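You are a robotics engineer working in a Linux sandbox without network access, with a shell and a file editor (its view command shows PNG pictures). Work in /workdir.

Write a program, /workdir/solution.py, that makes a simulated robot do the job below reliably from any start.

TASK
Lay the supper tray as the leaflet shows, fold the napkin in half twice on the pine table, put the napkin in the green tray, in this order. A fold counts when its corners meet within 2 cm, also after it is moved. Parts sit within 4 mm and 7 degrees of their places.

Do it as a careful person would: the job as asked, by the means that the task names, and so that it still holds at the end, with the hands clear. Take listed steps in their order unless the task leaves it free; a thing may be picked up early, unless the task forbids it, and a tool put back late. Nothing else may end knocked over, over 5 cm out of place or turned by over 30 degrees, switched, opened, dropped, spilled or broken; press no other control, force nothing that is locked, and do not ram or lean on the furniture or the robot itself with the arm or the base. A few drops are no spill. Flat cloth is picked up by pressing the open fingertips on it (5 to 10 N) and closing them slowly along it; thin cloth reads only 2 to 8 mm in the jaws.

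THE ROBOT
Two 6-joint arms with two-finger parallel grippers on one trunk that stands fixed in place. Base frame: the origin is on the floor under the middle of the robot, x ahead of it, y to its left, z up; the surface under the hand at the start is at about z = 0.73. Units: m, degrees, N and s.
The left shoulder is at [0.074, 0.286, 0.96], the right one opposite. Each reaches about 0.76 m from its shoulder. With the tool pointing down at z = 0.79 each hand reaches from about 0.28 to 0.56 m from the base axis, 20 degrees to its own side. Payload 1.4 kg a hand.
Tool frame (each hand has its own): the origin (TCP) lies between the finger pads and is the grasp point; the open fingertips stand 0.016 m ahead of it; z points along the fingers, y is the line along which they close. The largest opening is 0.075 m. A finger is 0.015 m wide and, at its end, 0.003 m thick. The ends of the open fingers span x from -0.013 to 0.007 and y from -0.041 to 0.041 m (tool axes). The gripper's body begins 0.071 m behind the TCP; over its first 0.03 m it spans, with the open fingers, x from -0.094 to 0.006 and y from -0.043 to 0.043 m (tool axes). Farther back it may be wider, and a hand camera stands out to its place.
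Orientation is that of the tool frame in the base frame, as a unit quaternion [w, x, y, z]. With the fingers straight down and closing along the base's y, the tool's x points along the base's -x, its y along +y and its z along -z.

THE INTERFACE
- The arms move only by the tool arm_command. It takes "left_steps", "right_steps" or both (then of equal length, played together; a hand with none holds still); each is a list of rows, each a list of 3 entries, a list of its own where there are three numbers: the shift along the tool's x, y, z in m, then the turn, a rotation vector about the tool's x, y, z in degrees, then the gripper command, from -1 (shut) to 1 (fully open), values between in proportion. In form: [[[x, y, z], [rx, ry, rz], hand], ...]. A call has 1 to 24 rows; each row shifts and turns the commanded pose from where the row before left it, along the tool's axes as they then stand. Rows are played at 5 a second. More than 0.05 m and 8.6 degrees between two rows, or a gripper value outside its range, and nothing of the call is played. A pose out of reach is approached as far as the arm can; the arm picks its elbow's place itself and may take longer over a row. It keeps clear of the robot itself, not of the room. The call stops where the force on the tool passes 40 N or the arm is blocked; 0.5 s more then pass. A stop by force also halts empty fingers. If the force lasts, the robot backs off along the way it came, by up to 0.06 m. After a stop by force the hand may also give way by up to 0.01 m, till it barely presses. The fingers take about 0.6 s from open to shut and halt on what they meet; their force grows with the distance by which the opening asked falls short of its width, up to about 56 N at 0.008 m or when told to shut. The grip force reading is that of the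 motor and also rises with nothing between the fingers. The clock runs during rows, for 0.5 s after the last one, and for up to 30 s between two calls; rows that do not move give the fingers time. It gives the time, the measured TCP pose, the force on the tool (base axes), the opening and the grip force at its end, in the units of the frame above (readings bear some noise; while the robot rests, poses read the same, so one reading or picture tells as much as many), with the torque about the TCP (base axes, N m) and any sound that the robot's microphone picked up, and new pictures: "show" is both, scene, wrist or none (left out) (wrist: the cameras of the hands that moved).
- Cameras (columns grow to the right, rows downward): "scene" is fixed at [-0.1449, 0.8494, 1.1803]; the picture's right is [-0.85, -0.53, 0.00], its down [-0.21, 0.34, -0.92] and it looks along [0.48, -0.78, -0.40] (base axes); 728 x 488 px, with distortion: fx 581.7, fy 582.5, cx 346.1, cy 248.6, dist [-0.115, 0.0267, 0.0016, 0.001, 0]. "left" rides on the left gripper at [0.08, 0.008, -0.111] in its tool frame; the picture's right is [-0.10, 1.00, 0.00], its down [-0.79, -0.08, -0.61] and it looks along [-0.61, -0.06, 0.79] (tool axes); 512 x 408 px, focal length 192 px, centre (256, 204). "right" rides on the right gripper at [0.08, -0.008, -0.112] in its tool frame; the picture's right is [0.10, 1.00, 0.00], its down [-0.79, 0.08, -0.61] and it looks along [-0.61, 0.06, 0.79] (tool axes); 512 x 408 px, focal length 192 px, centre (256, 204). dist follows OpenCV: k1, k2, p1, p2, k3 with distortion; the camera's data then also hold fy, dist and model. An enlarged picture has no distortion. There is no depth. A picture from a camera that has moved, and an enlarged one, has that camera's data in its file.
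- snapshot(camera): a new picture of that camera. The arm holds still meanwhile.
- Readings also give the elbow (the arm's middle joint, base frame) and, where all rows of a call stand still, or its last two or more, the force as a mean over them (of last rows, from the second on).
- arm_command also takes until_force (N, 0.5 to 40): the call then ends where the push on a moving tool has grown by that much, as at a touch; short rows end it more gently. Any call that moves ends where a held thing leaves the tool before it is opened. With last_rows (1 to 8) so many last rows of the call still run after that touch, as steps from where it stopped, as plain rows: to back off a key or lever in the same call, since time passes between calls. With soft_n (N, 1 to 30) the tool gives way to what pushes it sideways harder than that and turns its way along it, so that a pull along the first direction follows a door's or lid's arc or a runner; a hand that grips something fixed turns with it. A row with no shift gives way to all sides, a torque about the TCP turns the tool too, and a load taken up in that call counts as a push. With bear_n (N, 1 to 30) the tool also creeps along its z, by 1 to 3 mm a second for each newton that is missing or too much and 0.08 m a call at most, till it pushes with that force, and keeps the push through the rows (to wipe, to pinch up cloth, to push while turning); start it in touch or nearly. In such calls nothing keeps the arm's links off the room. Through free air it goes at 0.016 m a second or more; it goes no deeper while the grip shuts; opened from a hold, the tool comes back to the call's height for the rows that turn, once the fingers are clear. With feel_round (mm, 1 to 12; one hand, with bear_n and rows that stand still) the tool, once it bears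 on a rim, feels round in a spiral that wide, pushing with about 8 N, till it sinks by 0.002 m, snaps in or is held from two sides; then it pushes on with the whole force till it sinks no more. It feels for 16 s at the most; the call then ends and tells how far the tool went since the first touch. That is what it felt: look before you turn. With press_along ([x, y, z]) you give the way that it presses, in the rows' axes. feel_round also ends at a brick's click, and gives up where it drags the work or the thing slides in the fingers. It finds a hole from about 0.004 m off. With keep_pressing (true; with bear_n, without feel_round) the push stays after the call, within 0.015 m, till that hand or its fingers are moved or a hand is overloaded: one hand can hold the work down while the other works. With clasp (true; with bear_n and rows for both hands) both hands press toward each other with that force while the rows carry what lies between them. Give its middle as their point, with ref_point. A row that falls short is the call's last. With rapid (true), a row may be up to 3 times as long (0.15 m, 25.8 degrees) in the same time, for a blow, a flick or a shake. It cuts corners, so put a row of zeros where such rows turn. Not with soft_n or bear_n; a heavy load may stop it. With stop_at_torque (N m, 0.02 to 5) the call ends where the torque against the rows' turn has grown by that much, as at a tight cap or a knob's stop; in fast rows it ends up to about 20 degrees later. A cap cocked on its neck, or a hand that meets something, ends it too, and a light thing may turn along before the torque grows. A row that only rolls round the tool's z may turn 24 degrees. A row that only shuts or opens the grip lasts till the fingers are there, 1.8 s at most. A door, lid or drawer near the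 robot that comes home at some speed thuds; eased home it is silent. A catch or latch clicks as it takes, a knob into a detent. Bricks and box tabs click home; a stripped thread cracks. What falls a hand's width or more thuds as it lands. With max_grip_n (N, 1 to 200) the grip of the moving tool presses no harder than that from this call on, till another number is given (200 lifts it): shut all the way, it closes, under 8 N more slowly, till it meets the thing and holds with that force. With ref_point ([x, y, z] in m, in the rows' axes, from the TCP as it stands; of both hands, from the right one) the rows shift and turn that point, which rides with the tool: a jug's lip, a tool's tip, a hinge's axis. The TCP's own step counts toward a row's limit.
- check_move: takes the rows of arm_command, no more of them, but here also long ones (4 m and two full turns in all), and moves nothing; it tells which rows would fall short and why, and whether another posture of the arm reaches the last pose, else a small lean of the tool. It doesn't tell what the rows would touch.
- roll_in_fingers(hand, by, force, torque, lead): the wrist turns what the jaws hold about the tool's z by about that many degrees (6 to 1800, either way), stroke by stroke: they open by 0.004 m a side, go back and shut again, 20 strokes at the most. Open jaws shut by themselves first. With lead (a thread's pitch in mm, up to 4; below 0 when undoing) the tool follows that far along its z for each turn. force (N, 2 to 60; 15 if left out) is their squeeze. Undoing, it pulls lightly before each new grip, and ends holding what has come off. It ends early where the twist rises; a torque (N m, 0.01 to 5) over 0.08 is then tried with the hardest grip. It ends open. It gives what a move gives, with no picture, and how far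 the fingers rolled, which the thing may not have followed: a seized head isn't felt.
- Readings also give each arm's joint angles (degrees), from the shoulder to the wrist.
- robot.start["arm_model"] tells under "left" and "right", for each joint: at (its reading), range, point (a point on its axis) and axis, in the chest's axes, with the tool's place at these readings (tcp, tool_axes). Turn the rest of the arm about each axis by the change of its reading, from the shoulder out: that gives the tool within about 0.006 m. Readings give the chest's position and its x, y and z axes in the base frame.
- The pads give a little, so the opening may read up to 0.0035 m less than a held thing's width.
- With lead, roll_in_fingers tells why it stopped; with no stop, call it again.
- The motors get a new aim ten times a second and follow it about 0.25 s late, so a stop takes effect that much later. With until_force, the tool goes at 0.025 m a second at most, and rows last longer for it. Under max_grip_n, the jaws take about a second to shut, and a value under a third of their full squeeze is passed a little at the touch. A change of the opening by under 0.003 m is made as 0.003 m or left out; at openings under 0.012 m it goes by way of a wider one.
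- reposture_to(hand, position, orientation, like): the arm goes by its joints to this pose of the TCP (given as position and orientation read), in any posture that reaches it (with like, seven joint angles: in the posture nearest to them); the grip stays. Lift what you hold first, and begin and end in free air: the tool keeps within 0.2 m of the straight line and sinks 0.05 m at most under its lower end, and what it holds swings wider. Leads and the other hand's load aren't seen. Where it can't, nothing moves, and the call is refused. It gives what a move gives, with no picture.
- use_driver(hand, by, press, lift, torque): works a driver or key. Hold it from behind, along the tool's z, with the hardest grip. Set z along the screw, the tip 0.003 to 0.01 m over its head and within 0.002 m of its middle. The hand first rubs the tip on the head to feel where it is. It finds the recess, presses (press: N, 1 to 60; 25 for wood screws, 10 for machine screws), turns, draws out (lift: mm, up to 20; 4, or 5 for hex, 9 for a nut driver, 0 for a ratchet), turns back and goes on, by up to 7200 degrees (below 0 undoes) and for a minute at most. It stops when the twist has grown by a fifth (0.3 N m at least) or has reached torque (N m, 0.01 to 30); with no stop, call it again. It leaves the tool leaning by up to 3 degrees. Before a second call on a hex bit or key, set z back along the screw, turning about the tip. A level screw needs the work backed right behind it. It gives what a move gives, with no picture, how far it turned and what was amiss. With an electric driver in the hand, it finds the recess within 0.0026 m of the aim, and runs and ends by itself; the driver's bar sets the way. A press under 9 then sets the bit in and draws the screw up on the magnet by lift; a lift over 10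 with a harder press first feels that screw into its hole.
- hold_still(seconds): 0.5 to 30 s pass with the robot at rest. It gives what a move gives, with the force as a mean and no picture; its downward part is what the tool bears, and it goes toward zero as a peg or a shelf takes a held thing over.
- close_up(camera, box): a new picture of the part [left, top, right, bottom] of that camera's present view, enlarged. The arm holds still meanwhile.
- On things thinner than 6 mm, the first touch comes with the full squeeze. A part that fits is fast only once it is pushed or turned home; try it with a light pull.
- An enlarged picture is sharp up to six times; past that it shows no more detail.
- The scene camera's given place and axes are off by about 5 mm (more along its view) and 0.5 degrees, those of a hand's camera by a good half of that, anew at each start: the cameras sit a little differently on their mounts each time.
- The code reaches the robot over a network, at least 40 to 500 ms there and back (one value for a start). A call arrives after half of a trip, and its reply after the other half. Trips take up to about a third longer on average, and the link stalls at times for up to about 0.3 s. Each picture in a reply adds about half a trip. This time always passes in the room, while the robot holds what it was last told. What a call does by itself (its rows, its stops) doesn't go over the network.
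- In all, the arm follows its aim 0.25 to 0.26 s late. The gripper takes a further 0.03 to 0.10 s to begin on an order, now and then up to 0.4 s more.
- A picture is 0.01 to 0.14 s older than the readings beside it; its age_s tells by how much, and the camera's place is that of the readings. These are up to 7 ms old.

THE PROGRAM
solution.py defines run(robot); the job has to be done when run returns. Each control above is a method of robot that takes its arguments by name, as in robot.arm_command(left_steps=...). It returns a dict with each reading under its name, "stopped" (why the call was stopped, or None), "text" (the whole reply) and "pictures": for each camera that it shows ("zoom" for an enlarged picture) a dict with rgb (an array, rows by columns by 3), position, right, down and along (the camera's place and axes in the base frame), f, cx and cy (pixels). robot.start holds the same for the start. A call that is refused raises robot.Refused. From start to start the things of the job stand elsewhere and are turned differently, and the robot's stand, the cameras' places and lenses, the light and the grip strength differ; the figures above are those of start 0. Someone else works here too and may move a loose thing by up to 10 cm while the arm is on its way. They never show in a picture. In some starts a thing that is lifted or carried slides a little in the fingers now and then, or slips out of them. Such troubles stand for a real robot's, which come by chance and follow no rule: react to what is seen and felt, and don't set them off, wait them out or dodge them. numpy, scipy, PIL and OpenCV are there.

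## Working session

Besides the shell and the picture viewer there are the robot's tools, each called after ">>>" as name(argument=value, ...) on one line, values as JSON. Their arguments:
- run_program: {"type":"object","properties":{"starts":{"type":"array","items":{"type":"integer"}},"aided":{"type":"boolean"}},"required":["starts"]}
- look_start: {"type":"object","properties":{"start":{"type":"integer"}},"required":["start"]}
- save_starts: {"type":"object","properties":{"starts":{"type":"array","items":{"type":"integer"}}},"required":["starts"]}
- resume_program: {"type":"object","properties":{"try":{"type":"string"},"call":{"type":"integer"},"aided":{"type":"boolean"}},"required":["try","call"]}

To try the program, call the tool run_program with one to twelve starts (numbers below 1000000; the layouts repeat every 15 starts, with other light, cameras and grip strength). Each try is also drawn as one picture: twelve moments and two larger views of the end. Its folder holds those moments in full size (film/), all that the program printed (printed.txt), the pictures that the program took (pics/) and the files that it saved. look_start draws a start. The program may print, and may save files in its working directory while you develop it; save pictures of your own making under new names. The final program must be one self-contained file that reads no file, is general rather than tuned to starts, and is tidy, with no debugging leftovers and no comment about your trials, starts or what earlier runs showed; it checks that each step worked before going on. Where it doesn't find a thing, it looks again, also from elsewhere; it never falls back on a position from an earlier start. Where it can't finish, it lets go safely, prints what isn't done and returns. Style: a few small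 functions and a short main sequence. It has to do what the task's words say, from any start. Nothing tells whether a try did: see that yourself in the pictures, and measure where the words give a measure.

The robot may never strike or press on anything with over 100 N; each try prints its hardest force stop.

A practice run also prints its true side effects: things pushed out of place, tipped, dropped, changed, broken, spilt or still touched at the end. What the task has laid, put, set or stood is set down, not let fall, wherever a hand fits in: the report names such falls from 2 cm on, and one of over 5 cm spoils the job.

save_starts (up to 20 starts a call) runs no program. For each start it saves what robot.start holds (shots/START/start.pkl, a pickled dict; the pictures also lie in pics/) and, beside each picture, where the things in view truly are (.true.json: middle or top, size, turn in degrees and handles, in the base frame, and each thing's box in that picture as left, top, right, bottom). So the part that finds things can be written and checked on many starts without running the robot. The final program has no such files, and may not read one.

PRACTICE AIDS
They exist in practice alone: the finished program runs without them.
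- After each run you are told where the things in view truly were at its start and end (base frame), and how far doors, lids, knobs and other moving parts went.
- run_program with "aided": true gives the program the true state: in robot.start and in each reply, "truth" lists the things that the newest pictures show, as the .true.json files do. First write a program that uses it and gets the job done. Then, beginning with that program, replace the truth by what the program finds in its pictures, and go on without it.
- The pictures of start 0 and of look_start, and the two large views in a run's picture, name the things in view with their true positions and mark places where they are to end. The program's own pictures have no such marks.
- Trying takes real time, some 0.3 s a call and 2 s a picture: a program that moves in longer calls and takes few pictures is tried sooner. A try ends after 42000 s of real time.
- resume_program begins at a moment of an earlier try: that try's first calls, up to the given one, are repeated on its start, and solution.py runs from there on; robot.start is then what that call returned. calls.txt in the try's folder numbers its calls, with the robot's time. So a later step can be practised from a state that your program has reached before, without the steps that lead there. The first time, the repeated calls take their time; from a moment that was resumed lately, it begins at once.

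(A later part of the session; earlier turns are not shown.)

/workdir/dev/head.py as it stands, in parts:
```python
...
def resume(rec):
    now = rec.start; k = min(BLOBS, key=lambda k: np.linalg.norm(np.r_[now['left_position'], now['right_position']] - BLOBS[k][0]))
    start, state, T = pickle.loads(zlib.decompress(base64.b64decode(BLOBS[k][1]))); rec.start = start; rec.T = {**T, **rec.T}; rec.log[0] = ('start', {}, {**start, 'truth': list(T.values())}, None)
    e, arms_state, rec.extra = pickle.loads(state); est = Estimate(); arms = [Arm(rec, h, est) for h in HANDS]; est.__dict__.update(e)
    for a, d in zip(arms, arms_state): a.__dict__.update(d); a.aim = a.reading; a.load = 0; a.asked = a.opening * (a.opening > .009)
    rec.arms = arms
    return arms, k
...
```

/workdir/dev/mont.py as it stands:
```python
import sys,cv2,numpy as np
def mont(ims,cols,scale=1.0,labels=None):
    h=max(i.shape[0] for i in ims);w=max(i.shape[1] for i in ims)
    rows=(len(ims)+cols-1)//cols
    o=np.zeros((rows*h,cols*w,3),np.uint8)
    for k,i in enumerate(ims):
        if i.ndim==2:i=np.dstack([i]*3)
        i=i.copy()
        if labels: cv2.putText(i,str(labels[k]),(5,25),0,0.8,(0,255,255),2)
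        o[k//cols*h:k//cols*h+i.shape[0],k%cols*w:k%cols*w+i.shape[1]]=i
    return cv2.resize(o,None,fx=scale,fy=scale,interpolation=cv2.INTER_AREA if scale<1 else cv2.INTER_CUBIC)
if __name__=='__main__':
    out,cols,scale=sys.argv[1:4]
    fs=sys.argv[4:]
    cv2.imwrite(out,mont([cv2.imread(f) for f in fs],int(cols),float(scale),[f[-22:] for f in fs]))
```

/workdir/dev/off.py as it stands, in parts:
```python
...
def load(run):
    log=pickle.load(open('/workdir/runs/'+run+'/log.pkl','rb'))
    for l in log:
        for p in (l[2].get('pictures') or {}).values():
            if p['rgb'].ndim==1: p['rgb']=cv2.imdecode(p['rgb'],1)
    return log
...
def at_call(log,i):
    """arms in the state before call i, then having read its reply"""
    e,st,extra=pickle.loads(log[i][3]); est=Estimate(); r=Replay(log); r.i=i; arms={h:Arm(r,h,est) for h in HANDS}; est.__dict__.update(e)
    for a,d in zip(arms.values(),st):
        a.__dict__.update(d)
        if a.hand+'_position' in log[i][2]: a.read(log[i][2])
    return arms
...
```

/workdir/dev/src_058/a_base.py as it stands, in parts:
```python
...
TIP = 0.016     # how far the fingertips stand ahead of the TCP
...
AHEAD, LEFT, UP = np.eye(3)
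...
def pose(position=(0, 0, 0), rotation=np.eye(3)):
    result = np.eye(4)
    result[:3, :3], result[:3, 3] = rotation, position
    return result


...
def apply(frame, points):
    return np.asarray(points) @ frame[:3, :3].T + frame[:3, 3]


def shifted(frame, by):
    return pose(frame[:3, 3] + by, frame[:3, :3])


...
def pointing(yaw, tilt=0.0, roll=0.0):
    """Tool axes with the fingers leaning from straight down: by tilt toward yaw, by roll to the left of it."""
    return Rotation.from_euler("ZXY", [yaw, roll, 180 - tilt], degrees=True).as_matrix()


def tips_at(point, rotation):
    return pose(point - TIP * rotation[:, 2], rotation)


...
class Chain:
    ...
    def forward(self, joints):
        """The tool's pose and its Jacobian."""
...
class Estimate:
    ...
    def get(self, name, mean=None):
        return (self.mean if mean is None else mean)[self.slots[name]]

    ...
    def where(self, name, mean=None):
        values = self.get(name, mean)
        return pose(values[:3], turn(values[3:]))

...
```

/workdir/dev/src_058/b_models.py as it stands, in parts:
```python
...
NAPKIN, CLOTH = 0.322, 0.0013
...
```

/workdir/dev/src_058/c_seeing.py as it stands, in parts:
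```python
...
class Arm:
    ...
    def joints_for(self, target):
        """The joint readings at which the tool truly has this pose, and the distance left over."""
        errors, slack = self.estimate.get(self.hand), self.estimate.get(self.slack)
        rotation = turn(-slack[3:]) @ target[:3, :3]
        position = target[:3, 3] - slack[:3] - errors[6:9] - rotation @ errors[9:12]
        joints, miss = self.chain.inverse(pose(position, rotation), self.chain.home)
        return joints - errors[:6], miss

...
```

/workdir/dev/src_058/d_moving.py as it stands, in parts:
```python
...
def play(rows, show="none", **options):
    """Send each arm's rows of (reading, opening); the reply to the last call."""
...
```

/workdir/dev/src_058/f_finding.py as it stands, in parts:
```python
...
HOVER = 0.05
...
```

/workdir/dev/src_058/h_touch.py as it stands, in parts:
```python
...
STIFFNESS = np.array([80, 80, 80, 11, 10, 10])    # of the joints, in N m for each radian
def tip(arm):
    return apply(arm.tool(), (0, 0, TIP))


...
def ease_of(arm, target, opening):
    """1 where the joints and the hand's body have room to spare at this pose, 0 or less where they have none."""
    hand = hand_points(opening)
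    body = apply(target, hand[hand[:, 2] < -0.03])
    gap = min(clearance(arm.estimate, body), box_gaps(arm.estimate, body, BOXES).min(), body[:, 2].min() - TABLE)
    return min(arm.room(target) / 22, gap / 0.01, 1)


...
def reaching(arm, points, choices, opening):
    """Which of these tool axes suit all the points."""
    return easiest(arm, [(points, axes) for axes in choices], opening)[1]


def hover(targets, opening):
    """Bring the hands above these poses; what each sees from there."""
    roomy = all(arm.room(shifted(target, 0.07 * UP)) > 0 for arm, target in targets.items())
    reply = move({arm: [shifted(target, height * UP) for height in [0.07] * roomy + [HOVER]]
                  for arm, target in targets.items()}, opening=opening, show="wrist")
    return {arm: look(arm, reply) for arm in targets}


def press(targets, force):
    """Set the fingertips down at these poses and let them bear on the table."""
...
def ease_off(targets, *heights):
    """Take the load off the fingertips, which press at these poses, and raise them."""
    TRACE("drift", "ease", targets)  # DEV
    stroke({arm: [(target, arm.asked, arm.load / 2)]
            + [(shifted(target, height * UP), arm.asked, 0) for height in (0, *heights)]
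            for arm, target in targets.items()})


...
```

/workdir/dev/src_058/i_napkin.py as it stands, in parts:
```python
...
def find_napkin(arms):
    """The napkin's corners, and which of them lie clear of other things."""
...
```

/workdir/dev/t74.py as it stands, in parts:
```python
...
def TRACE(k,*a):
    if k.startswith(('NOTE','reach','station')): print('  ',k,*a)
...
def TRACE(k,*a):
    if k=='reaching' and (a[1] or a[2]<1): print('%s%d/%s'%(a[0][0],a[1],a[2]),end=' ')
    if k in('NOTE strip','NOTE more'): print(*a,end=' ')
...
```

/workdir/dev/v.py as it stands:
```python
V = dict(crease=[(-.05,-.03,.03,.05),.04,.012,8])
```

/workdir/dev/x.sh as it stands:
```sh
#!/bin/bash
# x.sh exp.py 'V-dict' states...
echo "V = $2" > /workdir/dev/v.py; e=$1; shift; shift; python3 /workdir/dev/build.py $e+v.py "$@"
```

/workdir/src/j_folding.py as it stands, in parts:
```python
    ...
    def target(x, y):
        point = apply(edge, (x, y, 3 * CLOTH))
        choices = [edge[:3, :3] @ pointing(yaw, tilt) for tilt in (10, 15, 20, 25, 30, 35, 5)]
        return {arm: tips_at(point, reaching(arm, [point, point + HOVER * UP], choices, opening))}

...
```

View /workdir/dev/m1.jpg

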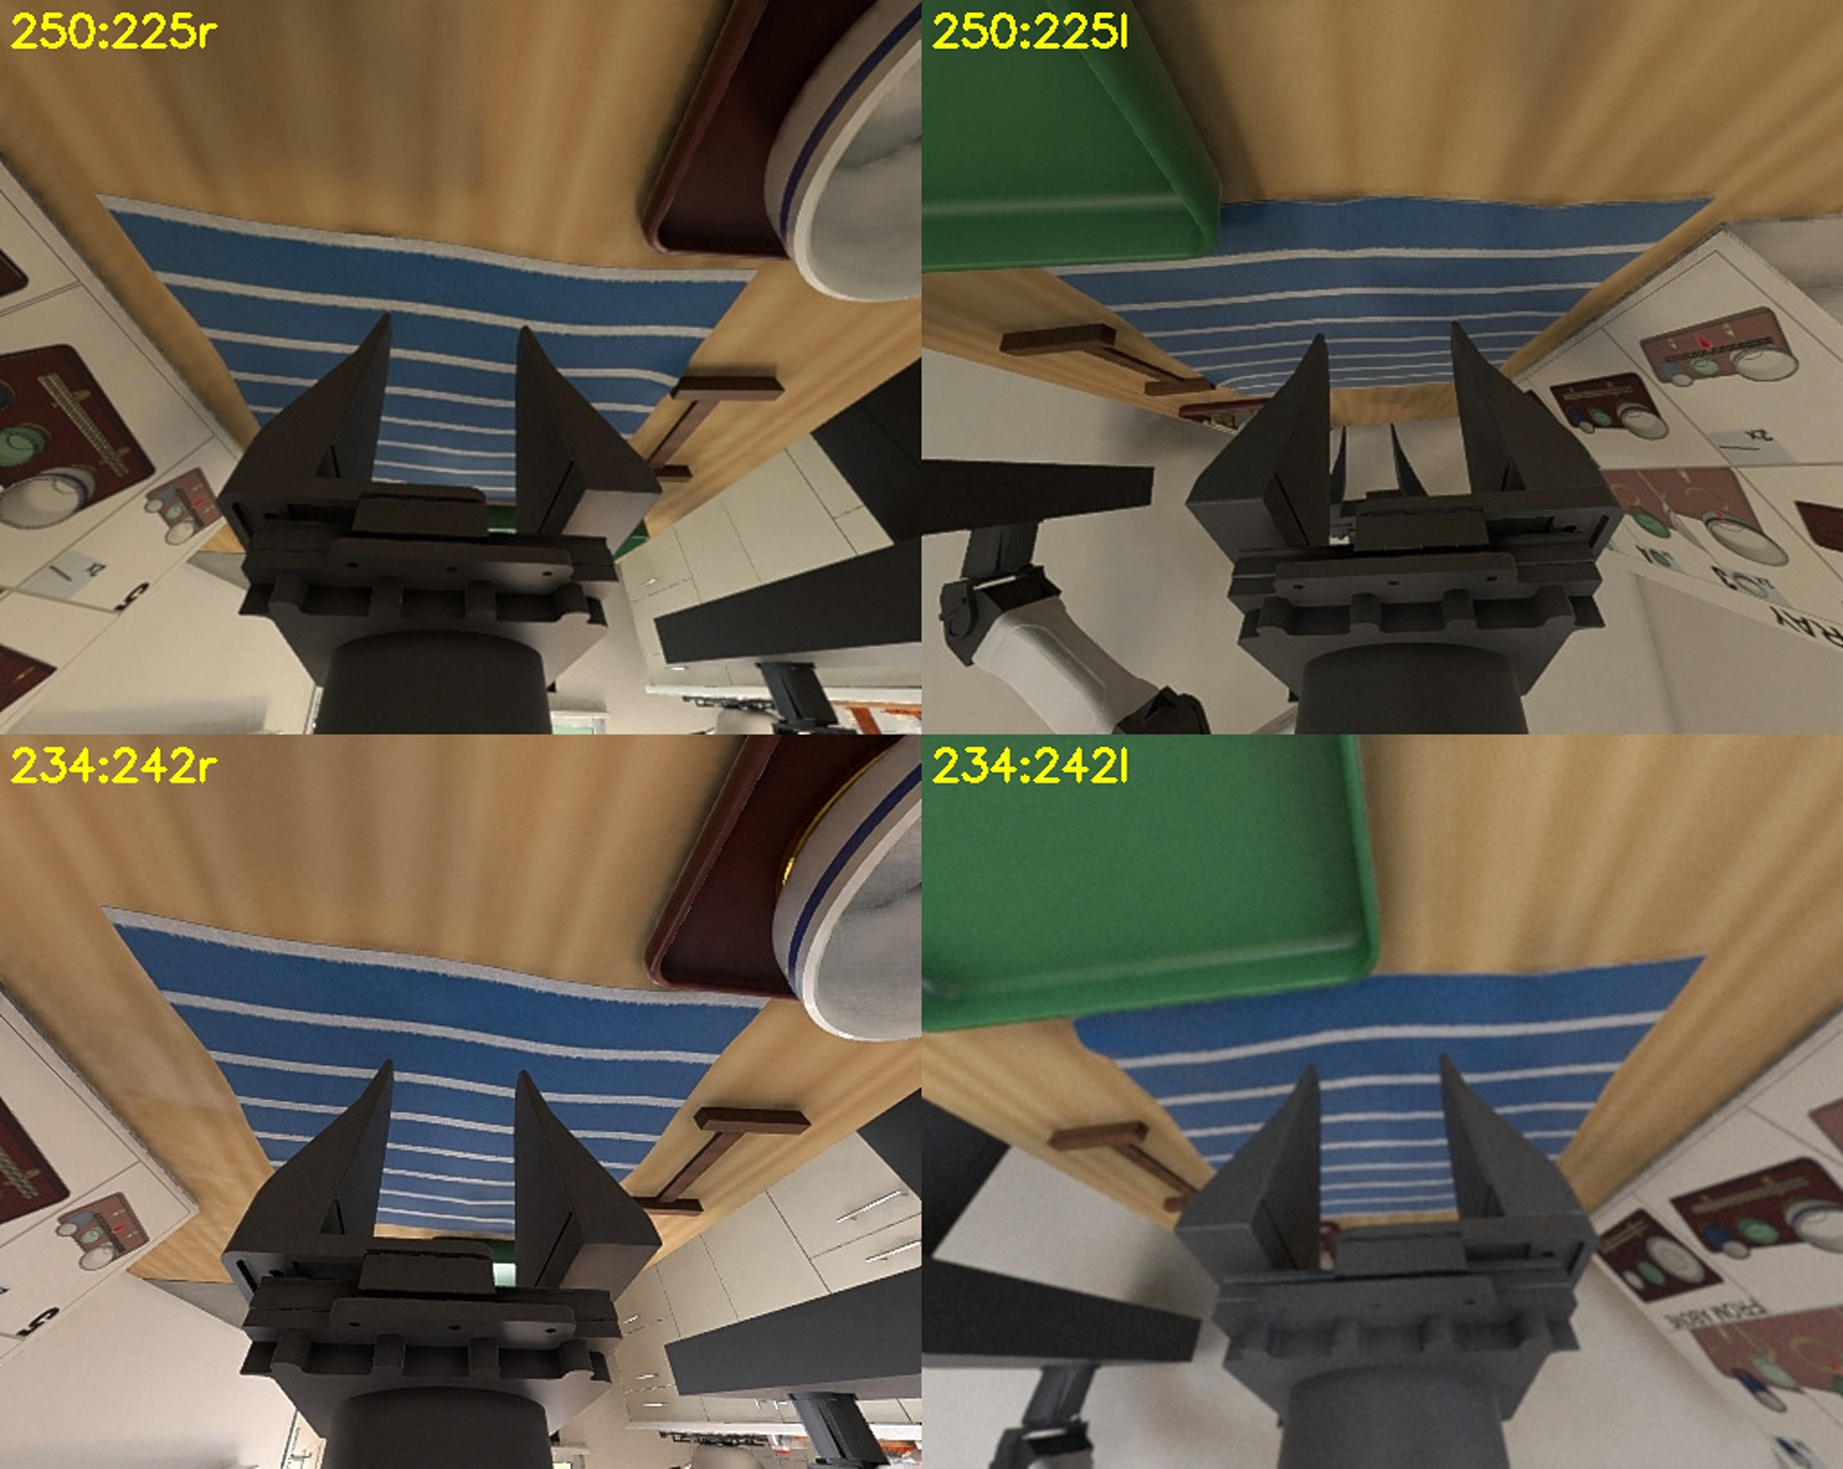

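```bash
cd /workdir/dev; sed -n 225,252p ../runs/058_start259/out.txt | cut -c1-170; cat e28.py; cat build.py; cat ../src/a_base.py | sed -n 1,75p
```

```text
#108 t=122.5 {'show': 'wrist'}  l11 [0.367 0.112 1.03 ] F[-0.2, 0.1, 0.3] o=75.0 g=0 r11 [ 0.361 -0.171  1.042] F[0.4, 0.3, 0.5] o=75.0 g=0
   fit r tray 74 71 71 0.12 arm [ 0.5 -0.5  1.2] [-0.3 -0.1  0.1] at [ 0.3834 -0.3362  0.73  ] [-0.   0.   0.4]
   fit r green tray 40 40 40 0.12 arm [-0.5 -0.2  0.4] [0.  0.  0.2] at [0.417  0.2751 0.73  ] [ 0.   0.  10.3]
   fit l green tray 71 71 71 0.11 arm [-0.3  0.4 -0.5] [-0.  0. -0.] at [0.417  0.2751 0.73  ] [ 0.   0.  10.3]
   fit l tray 64 62 62 0.11 arm [-0.6  0.1  0.7] [-0.1  0.  -0. ] at [ 0.3834 -0.3362  0.73  ] [-0.   0.   0.4]
   corners [[745, 150], [423, 174], [403, -155], [723, -176]] [1, 0, 1, 1]
  napkin seen [[0.726, -0.18, 0.731], [0.748, 0.142, 0.731], [0.426, 0.169, 0.735], [0.405, -0.153, 0.731]] 0.738 1.0
   NOTE spread [-17.  -1.   9.] gain 16 slack 0 [1, 3] 
   reaching left 0 1
   reaching right 0 1
#109 t=127.0 {'show': 'wrist'}  l14 [0.545 0.085 0.8  ] F[0.1, 0.6, 0.5] o=14.4 g=0 r14 [ 0.522 -0.118  0.802] F[3.2, 0.9, -0.2] o=33.6 g=0
#110 t=128.1 {'max_grip_n': 200}  l2 [0.545 0.085 0.774] F[0.6, -0.2, 0.5] o=14.4 g=0 r2 [ 0.521 -0.119  0.776] F[0.4, 0.0, 1.2] o=13.6 g=0
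   NOTE above [2. 0. 5.] [0. 2. 2.]
#111 t=130.0   l6 [0.546 0.085 0.751] F[1.4, -1.3, 7.2] o=14.4 g=0 r6 [ 0.522 -0.118  0.755] F[0.6, 0.0, 8.0] o=13.6 g=0
   drift press [2.4 0.2 3.8][-0.  -0.4  0.3] [1.5 2.3 2.8][ 0.1 -0.2  0. ]
#112 t=131.9   l6 [0.52  0.077 0.752] F[2.9, 0.3, 5.3] o=14.4 g=0 r6 [ 0.524 -0.123  0.755] F[-0.3, 2.8, 7.7] o=13.4 g=0
   drift ease [13.9  1.   4.3][-0.6 -2.6  0.6] [-1.9 11.5  2.7][1.4 0.2 0.6]
#113 t=133.5   l5 [0.505 0.078 0.794] F[1.6, 0.1, -0.5] o=14.4 g=0 r5 [ 0.522 -0.131  0.796] F[-2.1, -1.1, -0.5] o=13.6 g=0
#114 t=136.3 {'show': 'wrist'}  l11 [0.369 0.112 1.026] F[0.4, -0.3, 0.1] o=74.8 g=0 r11 [ 0.363 -0.17   1.032] F[-0.6, 0.7, 0.0] o=75.0 g=0
   fit r tray 69 66 66 0.12 arm [ 0.2 -0.4  0.5] [-0.2 -0.   0.1] at [ 0.3834 -0.3362  0.73  ] [-0.   0.   0.5]
   fit r green tray 40 40 40 0.12 arm [-0.2 -0.2  0.2] [0.  0.  0.1] at [0.4167 0.2748 0.73  ] [ 0.   0.  10.3]
   fit l green tray 45 45 45 0.01 arm [-0.3  0.1 -0.1] [0.  0.  0.1] at [0.4168 0.2747 0.73  ] [ 0.   0.  10.3]
   fit l tray 60 58 58 0.12 arm [-0.2  0.1  0.2] [-0. -0. -0.] at [ 0.3834 -0.3362  0.73  ] [-0.   0.   0.4]
   corners [[706, 168], [421, 172], [405, -153], [722, -157]] [1, 0, 1, 1]
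  napkin seen [[0.728, -0.161, 0.731], [0.709, 0.162, 0.731], [0.426, 0.169, 0.735], [0.406, -0.152, 0.731]] 0.753 0.97
   NOTE spread [-0. -7.  4.] gain 17 slack 15 [0, 2] caught
#115 t=140.3 {'show': 'wrist'}  l12 [0.447 0.127 0.802] F[0.8, 0.2, 0.2] o=49.8 g=0
   fit l green tray 23 23 23 0.11 arm [ 1.2 -0.7 -0.4] [-0.1 -0.  -0. ] at [0.4167 0.2748 0.73  ] [ 0.   0.  10.3]

def crease1(arm, edge, xs, opening, inset, force):
    def target(x):
        point = apply(edge, (x, -inset, 2 * CLOTH))
        choices = [edge[:3, :3] @ pointing(-90, tilt) for tilt in (10, 15, 20, 25, 30, 35, 5)]
        return {arm: tips_at(point, reaching(arm, [point, point + HOVER * UP], choices, opening))}
    edge = edge @ pose(ends_of(hover(target(0), opening)[arm], edge, 0.008)[1] * LEFT)
    for x in xs:
        move({arm: [shifted(target(x)[arm], 0.04 * UP)]})
        press(target(x), force)
        TRACE("tips", arm)
        ease_off(target(x), 0.01, 0.025, 0.04)

def main(r):
    arms, k = resume(r); left, right = arms
    strip = find_folded(arms, (0.48, 1), 0.02)
    move({left: [lookout(0.33, 0.24, 0.9, -35, 20)]})
    dx = V.get('dx', 0)
    end = strip @ pose((0.007 + dx, -NAPKIN / 2, 0))
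    def report(tag, pics=True):
        if pics: glance(left, apply(strip, [(x, y, z) for x in (-.1, .09) for y in (-.1, .18) for z in (0, .06)])); r.snapshot(camera='right')
        c = apply(np.linalg.inv(end), r.T['napkin']['own_corners']) * 1e3
        print('RESULT', tag, 'c0', np.round(c[0]), *['c%d %s' % (i, np.round(c[i] - c[0])) for i in (1, 2, 3)], r.T['napkin']['top_z'])
    report('strip', False)
    if V.get('crease'):
        crease1(right, strip @ flat_pose(-0.24 * NAPKIN, 0.08, 0, 90), *V['crease'])
        report('creased')
    axes = scoop_end(right, strip @ pose((dx, NAPKIN / 2, 0)))
    last = reaching(right, [apply(end, (0, y, 0.01)) for y in (-0.02, 0.04)],
                    [end[:3, :3] @ pointing(0, tilt) for tilt in (20, 25, 30, 15)], 0.016)
    def station(y, height, x=0):
        point, share = apply(end, (x, y, height)), np.interp(y, (0.12, 0.25), (1, 0))
        return tips_at(point, reaching(right, [point], [turn(share * turn_of(last @ axes.T)) @ axes], 0))
    report('scooped')
    way = V.get('way', [(0.277, 0.032), (0.242, 0.045), (0.12, 0.045), (0.08, 0.045)])
    for stops in (way, way[-1:], way[-1:]):
        reply = move({right: [station(*stop) for stop in stops]}, step=0.012, show="wrist")
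        check_held([right])
        slid = ends_of(look(right, reply), end)[0]
        end = end @ pose(slid * LEFT)
        if slid > -0.012:
            break
    report('over')
    move({right: [station(0.0455, 0.045), station(0.0335, 0.018)]}, step=0.012)
    move({right: [station(0.0315, 0.013)]}, step=0.006, opening=0.016)
    move({right: [station(-0.0225, 0.011), station(-0.0225, 0.05), station(0.02, 0.10)]}, step=0.012)
    report('END')
"""build.py final | build.py a.py+b.py+.. [RUN:CALL ...] -> solution.py ; RUN:CALL embeds the state after that call (resume(r) restores it)"""
import sys,glob,pickle,zlib,base64,numpy as np
src=''.join(open(f).read() for f in sorted(glob.glob('/workdir/src/*.py')))
a=sys.argv[1:]
if a==['final']: out=''.join(l for l in src.splitlines(True) if not l.rstrip().endswith('# DEV')).rstrip()+'\n'
else:
    out=src+open('/workdir/dev/head.py').read(); B={}
    for x in a[1:]:
        run,call=x.split(':'); log=pickle.load(open('/workdir/runs/%s/log.pkl'%run.replace('_','_start'),'rb')); call=int(call)
        s={k:v for k,v in log[0][2].items() if k not in('truth','text')}
        s['pictures']={c:{**p,'rgb':np.zeros_like(p['rgb'])} for c,p in s['pictures'].items()}
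        T={}
        for e in log[:call+1]:
            for t in e[2].get('truth') or []: T[t['name']]=t
        r=[e[2] for e in log[:call+1] if 'left_position' in e[2]][-1]
        B[int(run.split('_')[1])]=(list(r['left_position'])+list(r['right_position']),base64.b64encode(zlib.compress(pickle.dumps((s,log[call+1][3],T)))).decode())
    out+='\nBLOBS=%r\n'%B
    if a: out+=''.join(open('/workdir/dev/'+f).read() for f in a[0].split('+'))
compile(out,'solution.py','exec'); open('/workdir/solution.py','w').write(out); print(len(out.splitlines()),'lines')
"""Lay the supper tray, fold the napkin twice and put it in the green tray.

The arms' readings are several degrees off, so each picture of a known thing
also refines a model of each arm's errors. All poses are 4 x 4 matrices in the
base frame, and are true poses unless they are called readings.
"""
import contextlib
import functools
import itertools
from collections import namedtuple

import cv2
import numpy as np
from scipy import ndimage, signal
from scipy.spatial.transform import Rotation

TABLE = 0.73
HANDS = ("left", "right")
WIDE = 0.075    # largest opening of the jaws
TIP = 0.016     # how far the fingertips stand ahead of the TCP
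STRETCHED = np.radians(25)    # with less bend in its elbow an arm no longer follows well
AHEAD, LEFT, UP = np.eye(3)


class Failed(Exception):
    """A step of the job could not be done."""


# ---------------------------------------------------------------- geometry

def unit(v):
    return v / np.maximum(np.linalg.norm(v, axis=-1, keepdims=True), 1e-12)


def turn(rotvec):
    return cv2.Rodrigues(np.array(rotvec, float))[0]


def turn_of(rotation):
    return Rotation.from_matrix(rotation).as_rotvec()


def pose(position=(0, 0, 0), rotation=np.eye(3)):
    result = np.eye(4)
    result[:3, :3], result[:3, 3] = rotation, position
    return result


def flat_pose(x, y, z=TABLE, yaw=0.0):
    return pose((x, y, z), turn(UP * np.radians(yaw)))


def yaw_of(direction):
    return np.degrees(np.arctan2(direction[1], direction[0]))


def level(frame):
    return flat_pose(*frame[:3, 3], yaw_of(frame[:3, 0]))


def lean_of(frame):
    return np.degrees(np.arccos(np.clip(frame[2, 2], -1, 1)))


def apply(frame, points):
    return np.asarray(points) @ frame[:3, :3].T + frame[:3, 3]


def shifted(frame, by):
    return pose(frame[:3, 3] + by, frame[:3, :3])


def difference(a, b):
    """The shift and the turn, in base axes, that lead from pose a to pose b."""
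    return np.r_[b[:3, 3] - a[:3, 3], turn_of(b[:3, :3] @ a[:3, :3].T)]
```

```bash
cd /workdir/dev; cat > e30.py <<'EOF'

def pushing(arm, target, force):
    joints = arm.joints_for(target)[0]
    jacobian = arm.chain.forward(joints + arm.estimate.get(arm.hand)[:6])[1]
    return arm.chain.forward(joints + jacobian.T @ np.r_[force, np.cross(TIP * target[:3, 2], force)] / STIFFNESS)[0]

def main(r):
    arms, k = resume(r); left, right = arms
    estimate = left.estimate
    corners, clear = find_napkin(arms)
    corner = corners[2]
    foot = pose(corner, estimate.where("green tray")[:3, :3])
    hold = apply(foot, (0, 0.11, 0.005))
    spot = apply(foot, (0.025, -V['d'], CLOTH))
    ends = [spot, spot + HOVER * UP]
    targets = {left: tips_at(hold, reaching(left, [hold, hold + HOVER * UP], [pointing(0, t) for t in (5, 15, 25)], 0.03)),
               right: tips_at(spot, reaching(right, ends, [pointing(y, t) for y in (45, 30) for t in (15, 25, 35, 45)], 0.014))}
    hover(targets, 0.02)
    press(targets, V['n'])
    TRACE('caught')
    for pull in V['pulls']:
        reply = play({right: [(pushing(right, targets[right], -V['n'] * UP - pull * foot[:3, 1]), right.asked)] * 2})
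        print('RESULT', pull, 'right', np.round(apply(np.linalg.inv(foot), tip(right)) * 1e3), right.force, 'left', np.round(apply(np.linalg.inv(foot), tip(left)) * 1e3), reply['stopped'])
        TRACE('caught')
        if reply['stopped'] or np.linalg.norm(tip(right) - spot) > V.get('far', 0.04): break
    now = {right: shifted(targets[right], (tip(right) - spot) * (1, 1, 0)), left: targets[left]}
    ease_off(now, 0.008, 0.025, HOVER)
    TRACE('caught')
    find_napkin(arms)
    TRACE('caught')
EOF
./x.sh e30.py "dict(d=0.12,n=18,pulls=[2,4,6,8,10,12,14,16,18,20,22])" 058_259:114
```

```text
1935 lines
```

>>> resume_program(try="058_start259", call=114, aided=true)

```text
start 259: the program ran to its end; ended at 138 s after 1 calls; force stops 0; side effects: none; picture: runs/059_start259/film.png
truly, at the start (base frame, m): rice bowl middle [0.593, -0.245, 0.757], turned -170.0 degrees; relish dish middle [0.555, -0.375, 0.743], turned 107.0 degrees; tea cup middle [0.656, -0.368, 0.759], turned 129.0 degrees; long chopstick middle [0.318, -0.061, 0.747], turned 112.0 degrees; long chopstick middle [0.354, -0.047, 0.747], turned 112.0 degrees; napkin middle [0.572, -0.002, 0.731], its own corners [[0.726, -0.18, 0.731], [0.748, 0.142, 0.731], [0.426, 0.169, 0.735], [0.405, -0.153, 0.731]], 100% lying open; pine table top [0.648, -0.06, 0.73], turned 90.0 degrees; basket top [0.424, 0.273, 0.735], turned -80.0 degrees; chopstick stand middle [0.336, -0.054, 0.736], turned -68.0 degrees; supper tray middle [0.383, -0.335, 0.742], turned -90.0 degrees; green tray middle [0.424, 0.273, 0.745], turned -80.0 degrees
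truly, at the end (base frame, m): rice bowl middle [0.406, -0.257, 0.762], turned -168.0 degrees; relish dish middle [0.414, -0.353, 0.748], turned 107.0 degrees; tea cup middle [0.413, -0.43, 0.764], turned 115.0 degrees; long chopstick middle [0.318, -0.061, 0.747], turned 112.0 degrees; long chopstick middle [0.354, -0.047, 0.747], turned 112.0 degrees; napkin middle [0.559, 0.001, 0.732], its own corners [[0.728, -0.161, 0.731], [0.709, 0.162, 0.731], [0.426, 0.169, 0.735], [0.406, -0.152, 0.731]], 97% lying open; pine table top [0.648, -0.06, 0.73], turned 90.0 degrees; basket top [0.424, 0.273, 0.735], turned -80.0 degrees; chopstick stand middle [0.336, -0.054, 0.736], turned -68.0 degrees; green tray middle [0.424, 0.273, 0.745], turned -80.0 degrees; supper tray middle [0.383, -0.335, 0.742], turned -90.0 degrees
```

```bash
cd /workdir; ls runs | tail -1; grep 'RESULT\|caught\|Error\|Failed\|reaching\|line' runs/059*/out.txt | cut -c1-150
```

```text
059_start259
   reaching left 0 1
   reaching right 0 -0.77
  File "solution.py", line 1900, in run
  File "solution.py", line 1921, in main
    right: tips_at(spot, reaching(right, ends, [pointing(y, t) for y in (45, 30) for t in (15, 25, 35, 45)], 0.014))}
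  File "solution.py", line 1256, in reaching
  File "solution.py", line 1250, in easiest
    raise Failed("the napkin is out of reach")
<run_path>.Failed: the napkin is out of reach
```

```bash
cd /workdir/dev; cat > t102.py <<'EOF'
from off import *
log=load('058_start259'); arms=at_call(log,115); r=arms['right']; print(np.degrees(r.chain.limits).round().tolist())
foot=pose((.421,.172,.73), r.estimate.where('green tray')[:3,:3])
for d in (.08,.12,.16,.2,.24,.28):
    spot=apply(foot,(.025,-d,CLOTH))
    print(d,spot.round(3),[[round(ease_of(r,tips_at(spot,pointing(y,t)),.014),1) for t in (5,15,25,35,45)] for y in (45,20)], np.degrees(r.joints_for(tips_at(spot,pointing(45,25)))[0]).round())
EOF
python3 t102.py | sed 's/np.float64//g'
```

```text
[[-148.0, 173.0], [-88.0, 118.0], [2.0, 175.0], [-88.0, 88.0], [2.0, 178.0], [-118.0, 118.0]]
0.08 [0.46  0.098 0.731] [[-4.1, (-0.1), 1, 1, (-0.7)], [-4.1, (-0.5), 1, 1, (-0.7)]] [47. 61. 67. 21. 90.  4.]
0.12 [0.467 0.058 0.731] [[-4.1, 1, 1, 1, (-0.7)], [-4.1, 1, 1, 1, (-0.7)]] [43. 56. 77. 16. 88.  1.]
0.16 [0.474 0.019 0.731] [[(-0.5), 1, 1, 1, (-0.7)], [(-0.4), 1, 1, 1, (-0.7)]] [39. 52. 86. 12. 86. -3.]
0.2 [ 0.481 -0.02   0.731] [[1, 1, 1, 1, (-0.7)], [1, 1, 1, 1, (-0.7)]] [34. 49. 92.  9. 85. -7.]
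0.24 [ 0.489 -0.06   0.731] [[1, 1, 1, 1, (0.4)], [1, 1, 1, 1, (-0.7)]] [ 29.  46.  97.   7.  83. -11.]
0.28 [ 0.496 -0.099  0.731] [[1, 1, (0.5), (-1.4), (-2.6)], [1, 1, 1, 1, (-0.7)]] [ 24.  44. 100.   6.  81. -16.]
```

```bash
cd /workdir/dev; sed -i 's/corner = corners\[2\]/corner = corners[1]/' e30.py; ./x.sh e30.py "dict(d=0.12,n=18,pulls=[2,4,6,8,10,12,14,16,18,20,22])" 058_259:114
```

```text
1935 lines
```

>>> resume_program(try="058_start259", call=114, aided=true)

```text
start 259: the program ran to its end; ended at 157 s after 16 calls; force stops 0; side effects: su basket is still touched; su napkin is still touched; picture: runs/060_start259/film.png
truly, at the start (base frame, m): rice bowl middle [0.593, -0.245, 0.757], turned -170.0 degrees; relish dish middle [0.555, -0.375, 0.743], turned 107.0 degrees; tea cup middle [0.656, -0.368, 0.759], turned 129.0 degrees; long chopstick middle [0.318, -0.061, 0.747], turned 112.0 degrees; long chopstick middle [0.354, -0.047, 0.747], turned 112.0 degrees; napkin middle [0.572, -0.002, 0.731], its own corners [[0.726, -0.18, 0.731], [0.748, 0.142, 0.731], [0.426, 0.169, 0.735], [0.405, -0.153, 0.731]], 100% lying open; pine table top [0.648, -0.06, 0.73], turned 90.0 degrees; basket top [0.424, 0.273, 0.735], turned -80.0 degrees; chopstick stand middle [0.336, -0.054, 0.736], turned -68.0 degrees; supper tray middle [0.383, -0.335, 0.742], turned -90.0 degrees; green tray middle [0.424, 0.273, 0.745], turned -80.0 degrees
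truly, at the end (base frame, m): rice bowl middle [0.406, -0.257, 0.762], turned -168.0 degrees; tea cup middle [0.413, -0.43, 0.764], turned 115.0 degrees; long chopstick middle [0.318, -0.061, 0.747], turned 112.0 degrees; long chopstick middle [0.354, -0.047, 0.747], turned 112.0 degrees; napkin middle [0.558, -0.001, 0.732], its own corners [[0.728, -0.161, 0.731], [0.707, 0.162, 0.731], [0.426, 0.169, 0.735], [0.405, -0.15, 0.731]], 95% lying open; pine table top [0.648, -0.06, 0.73], turned 90.0 degrees; basket top [0.425, 0.273, 0.735], turned -80.0 degrees; green tray middle [0.425, 0.273, 0.745], turned -80.0 degrees; chopstick stand middle [0.336, -0.054, 0.736], turned -68.0 degrees; supper tray middle [0.383, -0.335, 0.742], turned -90.0 degrees; supper tray leaflet middle [0.882, -0.099, 0.863], turned -101.0 degrees
```

```bash
cd /workdir; grep 'RESULT\|caught\|Error\|Failed\|reaching\|line' runs/060*/out.txt | cut -c1-150
```

```text
   reaching left 0 1
   reaching right 0 1
   NOTE caught [ -16. -103.    5.] [0.424, 0.273, 0.745] -80.0 0
RESULT 2 right [  24. -121.    4.] [-1.   0.1 18.2] left [ -3. 111.   6.] None
   NOTE caught [ -16. -103.    5.] [0.424, 0.273, 0.745] -80.0 0
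RESULT 4 right [  24. -123.    3.] [-1.3  3.4 17.5] left [ -3. 111.   6.] None
   NOTE caught [ -16. -103.    5.] [0.424, 0.273, 0.745] -80.0 0
RESULT 6 right [  23. -126.    3.] [-0.5  3.2 19.3] left [ -3. 111.   6.] None
   NOTE caught [ -16. -103.    5.] [0.424, 0.273, 0.745] -80.0 0
RESULT 8 right [  22. -134.    1.] [ 0.4  6.  19.2] left [ -3. 111.   6.] None
   NOTE caught [ -16. -103.    5.] [0.424, 0.273, 0.745] -80.0 0
RESULT 10 right [  22. -143.    1.] [-1.2  6.6 20. ] left [ -3. 111.   6.] None
   NOTE caught [ -16. -103.    5.] [0.424, 0.273, 0.745] -80.0 0
RESULT 12 right [  21. -145.    1.] [-1.4  8.5 18.6] left [ -3. 111.   6.] None
   NOTE caught [ -16. -103.    5.] [0.424, 0.273, 0.745] -80.0 0
RESULT 14 right [  21. -146.    0.] [-2.  10.5 19.4] left [ -3. 111.   6.] None
   NOTE caught [ -16. -103.    5.] [0.424, 0.273, 0.745] -80.0 0
RESULT 16 right [  20. -149.   -0.] [-2.2 11.3 18.7] left [ -3. 111.   6.] None
   NOTE caught [ -17. -103.    5.] [0.425, 0.273, 0.745] -80.0 0
RESULT 18 right [  20. -151.   -0.] [-1.4 14.3 19.8] left [ -3. 111.   6.] None
   NOTE caught [ -17. -103.    5.] [0.425, 0.273, 0.745] -80.0 0
RESULT 20 right [  20. -153.   -1.] [-1.9 15.2 19.8] left [ -3. 111.   6.] None
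   NOTE caught [ -17. -103.    5.] [0.425, 0.273, 0.745] -80.0 0
RESULT 22 right [  19. -155.   -1.] [-4.2 16.6 19.3] left [ -3. 111.   6.] None
   NOTE caught [ -17. -103.    5.] [0.425, 0.273, 0.745] -80.0 0
  File "solution.py", line 1900, in run
  File "solution.py", line 1931, in main
  File "solution.py", line 1286, in ease_off
  File "solution.py", line 1217, in stroke
  File "solution.py", line 663, in play
  File "solution.py", line 1837, in f
```

```bash
cd /workdir; for r in 036_start184 042_start229 ; do echo == $r; grep 'NOTE corner\|NOTE lever\|NOTE caught\|HELD' runs/$r/out.txt | cut -c1-90 | paste - - | head -9; done; echo == 244;  grep 'NOTE corner\|NOTE lever\|NOTE caught' runs/058_start244/out.txt | tail -24 | cut -c1-70 | paste - - ; grep -n 'close_up' runs/058_start259/out.txt | awk -F: '$1>255 && $1<420' | cut -c1-40;  grep -n 'FINGER\|def gripper_pieces' -A0 src/b_models.py; grep -n 'def gripper_pieces' -B12 -A14 src/b_models.py; grep -n 'def finger_at' -A6 src/*.py;  grep -n 'def leaned' -A4 src/*.py; grep -n 'def pointing' -A6 src/*.py; grep -n 'green' src/b_models.py
```

```text
== 036_start184
   NOTE lever 0.5 -1.2 0.0042 [ 11. -35.   4.]	   NOTE caught [ -16. -103.    5.] [0.425, 0.256, 0.745] -80.0 0
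   NOTE lever 0.7 3.8 0.0019 [ 11. -33.   4.]	   NOTE caught [ -16. -103.    5.] [0.425, 0.256, 0.745] -80.0 0
   NOTE lever 0.7 8.9 0.0019 [ 11. -33.   5.]	   NOTE caught [ -16. -103.    5.] [0.425, 0.256, 0.745] -80.0 0
   NOTE lever 0.7 14.0 0.0019 [ 12. -34.   5.]	   NOTE caught [ -16. -103.    5.] [0.425, 0.256, 0.745] -80.0 0
   NOTE lever 0.8 19.0 0.0019 [ 12. -35.   6.]	   NOTE caught [ -16. -103.    5.] [0.425, 0.256, 0.745] -80.0 0
   NOTE lever 1 24.2 0.0019 [ 12. -36.   8.]	   NOTE caught [ -16. -104.    5.] [0.425, 0.256, 0.745] -80.0 0
   NOTE lever 1.3 29.6 0.0023 [ 12. -37.   9.]	   NOTE caught [ -15. -105.    5.] [0.425, 0.256, 0.745] -80.0 0
   NOTE lever 1.6 35.8 0.0023 [ 11. -38.  12.]	   NOTE caught [ -21. -106.    1.] [0.423, 0.259, 0.745] -81.0 0
   NOTE lever 0.5 -0.4 0.0027 [ 14. -39.   6.]	   NOTE caught [ -15. -119.    1.] [0.421, 0.266, 0.745] -82.0 0
== 042_start229
   NOTE lever 0.5 -0.3 0.0 [ 11. -24.   3.]	   NOTE caught [ -16. -103.    5.] [0.425, 0.273, 0.745] -80.0 0
   NOTE lever 0.7 4.7 0.0 [ 11. -24.   3.]	   NOTE caught [ -16. -103.    5.] [0.425, 0.273, 0.745] -80.0 0
   NOTE lever 0.7 10.0 0.0 [ 10. -24.   3.]	   NOTE caught [ -16. -103.    5.] [0.425, 0.273, 0.745] -80.0 0
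   NOTE lever 0.7 15.1 0.0 [ 10. -23.   3.]	   NOTE caught [ -16. -103.    5.] [0.425, 0.273, 0.745] -80.0 0
   NOTE lever 0.8 19.6 0.0 [ 10. -22.   3.]	   NOTE caught [ -16. -103.    5.] [0.425, 0.273, 0.745] -80.0 0
   NOTE lever 1 24.2 0.0 [ 11. -22.   3.]	   NOTE caught [ -16. -103.    5.] [0.425, 0.273, 0.745] -80.0 0
   NOTE lever 1.3 29.8 0.0 [  9. -26.   3.]	   NOTE caught [ -16. -103.    5.] [0.425, 0.273, 0.745] -80.0 0
   NOTE lever 1.6 36.2 0.0 [  9. -28.   6.]	   NOTE caught [ -16. -103.    5.] [0.425, 0.273, 0.745] -80.0 0
   NOTE lever 0.5 -0.8 0.0 [ 10. -24.   3.]	   NOTE caught [ -16. -103.    5.] [0.425, 0.273, 0.745] -80.0 0
== 244
   NOTE lever 1.3 36.4 0.0017 [ 12. -31.   8.]	   NOTE caught [ -16. -103.    5.] [0.424, 0.265, 0.745] -80.0 0
   NOTE lever 1.6 44.0 0.0017 [ 11. -33.  11.]	   NOTE caught [ -16. -103.    5.] [0.425, 0.265, 0.745] -80.0 0
   NOTE corner 0 0.0	   NOTE corner -2.5 0.0017
   NOTE lever 0.5 -2.5 0.0017 [ 11. -24.   4.]	   NOTE caught [ -16. -103.    5.] [0.424, 0.259, 0.745] -80.0 0
   NOTE lever 0.7 2.4 0.0017 [ 11. -23.   4.]	   NOTE caught [ -16. -103.    5.] [0.424, 0.259, 0.745] -80.0 0
   NOTE lever 0.7 7.5 0.0017 [ 11. -24.   4.]	   NOTE caught [ -16. -104.    5.] [0.424, 0.259, 0.745] -80.0 0
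   NOTE lever 0.7 12.3 0.002 [ 12. -24.   5.]	   NOTE caught [ -15. -105.    5.] [0.424, 0.259, 0.745] -80.0 0
   NOTE lever 0.8 17.1 0.002 [ 12. -26.   6.]	   NOTE caught [ -17. -112.    1.] [0.424, 0.259, 0.745] -80.0 0
   NOTE lever 1 23.3 0.0017 [ 12. -29.   6.]	   NOTE caught [ -17. -117.    1.] [0.424, 0.259, 0.745] -80.0 0
   NOTE lever 1.3 30.3 0.0017 [ 12. -31.   8.]	   NOTE caught [ -16. -119.    3.] [0.424, 0.259, 0.745] -80.0 0
   NOTE lever 1.6 37.9 0.0017 [ 12. -33.  10.]	   NOTE caught [ -15. -126.    4.] [0.424, 0.261, 0.745] -80.0 0
   NOTE lever 1.8 46.2 0.0017 [ 12. -33.  14.]	   NOTE caught [ -22. -129.    1.] [0.424, 0.261, 0.745] -80.0 0
272:#127 close_up {'camera': 'left', 'bo
293:#137 close_up {'camera': 'left', 'bo
344:#158 close_up {'camera': 'left', 'bo
370:#169 close_up {'camera': 'left', 'bo
407:#182 close_up {'camera': 'left', 'bo
127:FINGER = [
--
135:FINGER_END = np.array([(0.005, 0.0077, -0.012), (0.006, 0.0027, 0.015), (0.006, 0.0002, TIP),
--
139:def gripper_pieces(opening):
--
141:            for piece in FINGER for side in (1, -1)] + [np.array(PALM)]
127-FINGER = [
128-    [(0.006, 0, TIP), (0.006, 0.003, TIP), (-0.009, 0, TIP), (-0.009, 0.003, TIP),
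129-     (0.006, 0, -0.056), (0.006, 0.022, -0.056), (-0.05, 0, -0.056), (-0.05, 0.022, -0.056)],
130-    [(-0.009, 0, TIP), (-0.094, 0, -0.05), (-0.094, 0.008, -0.056), (0, 0, -0.056), (0, 0.02, -0.056)],
131-]
132-PALM = list(itertools.product((-0.09, 0.006), (-0.05, 0.05), (-0.056, -0.1)))
133-WRIST = [list(itertools.product((0.0, 0.1), (-0.025, 0.025), (-0.1, -0.135))),
134-         list(itertools.product((-0.09, 0.0), (-0.045, 0.045), (-0.1, -0.2)))]
135-FINGER_END = np.array([(0.005, 0.0077, -0.012), (0.006, 0.0027, 0.015), (0.006, 0.0002, TIP),
136-                       (-0.008, 0.0002, TIP), (-0.02, 0.0002, 0.004)])
137-
138-
139:def gripper_pieces(opening):
140-    return [(np.array(piece) + [0, opening / 2, 0]) * [1, side, 1]
141-            for piece in FINGER for side in (1, -1)] + [np.array(PALM)]
142-
143-
src/a_base.py:91:def finger_at(point, rotation, side, opening):
src/a_base.py-92-    """The tool's pose when the tip of the finger on that side is at the point."""
src/a_base.py-93-    return tips_at(point - rotation[:, 1] * np.sign(rotation[:, 1] @ side) * opening / 2, rotation)
src/a_base.py-94-
src/a_base.py-95-
src/a_base.py-96-def leaned(rotation, toward, degrees):
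src/a_base.py-97-    return turn(np.cross(toward, UP) * np.radians(degrees)) @ rotation
src/a_base.py:96:def leaned(rotation, toward, degrees):
src/a_base.py-97-    return turn(np.cross(toward, UP) * np.radians(degrees)) @ rotation
src/a_base.py-98-
src/a_base.py-99-
src/a_base.py-100-def circle(radius, count=48):
src/a_base.py:82:def pointing(yaw, tilt=0.0, roll=0.0):
src/a_base.py-83-    """Tool axes with the fingers leaning from straight down: by tilt toward yaw, by roll to the left of it."""
src/a_base.py-84-    return Rotation.from_euler("ZXY", [yaw, roll, 180 - tilt], degrees=True).as_matrix()
src/a_base.py-85-
src/a_base.py-86-
src/a_base.py-87-def tips_at(point, rotation):
src/a_base.py-88-    return pose(point - TIP * rotation[:, 2], rotation)
36:    "green": lambda r, g, b: (1.5 * g - r - 0.5 * b) * 70 / (g + 60),
74:    "green tray": Box((GREEN_HALF, GREEN_HALF), GREEN_RIM, 0),
83:    "relish dish": Vessel(0.0287, 0.0265, [(0.0265, 0.0265), (0.0287, 0.0255), (0.0273, 0.013)], 0.0182, "green"),
115:    "green tray": straight_edges(rectangle(GREEN_HALF, GREEN_HALF), (GREEN_RIM, 0), "green", 0.02, True),
```

```bash
cd /workdir; ls -d dev/src_* ; ls runs | sed 's/_start/ /' | awk '{a[$1]=a[$1]" "$2} END{for(k in a) print k":"a[k]}' | sort | sed -n '26,36p' | cut -c1-100; grep -n 'caught' runs/032_start139/out.txt | head; grep -l 'prise\|Prise' -r dev/*.py dev/src_*/* | head
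```

```text
dev/src_032
dev/src_034
dev/src_035
dev/src_036
dev/src_038
dev/src_042
dev/src_058
028: 100 102 103 91 92 93 94 96 98 99
029: 105 109 117
030: 106 107 108 110 111 112 114 115 118 119 124 132
031: 132
032: 136 137 138 139 140 141 142 144 145 147 148 149
033: 136
034: 150 151 152 153 154 156 158 160 161 162 163 164
035: 165 167 168 169 170 171 172 174 175 176 177 178
036: 180 181 182 184 185 186 187 188 189 190 191 194
037: 30 31 38 41 42 43 45 53 56 60 68 71
038: 196 197 198 199 200 201 203 204 205 207 208 209
355:   NOTE spread [  1. -10.   3.] gain 16 slack 14 [0, 2] caught
391:   NOTE spread [ 0. -7.  4.] gain 15 slack 20 [0, 2] caught
680:   NOTE spread [-1. -4.  4.] gain 14 slack 18 [0, 2] caught
716:   NOTE spread [ 33. -14.  10.] gain 59 slack 0 [1, 3] caught
751:   NOTE spread [ 41. -19.  14.] gain 74 slack 0 [1, 3] caught
786:   NOTE spread [ 61. -24.  20.] gain 99 slack 0 [1, 3] caught
882:   NOTE spread [-41. -31.  -4.] gain 21 slack 79 [0, 2] caught
919:   NOTE spread [ -2. -11.   3.] gain 16 slack 16 [0, 2] caught
954:   NOTE spread [ 53. -25.  18.] gain 91 slack 0 [1, 3] caught
1087:   NOTE spread [ -2. -11.   3.] gain 15 slack 10 [0, 2] caught
```

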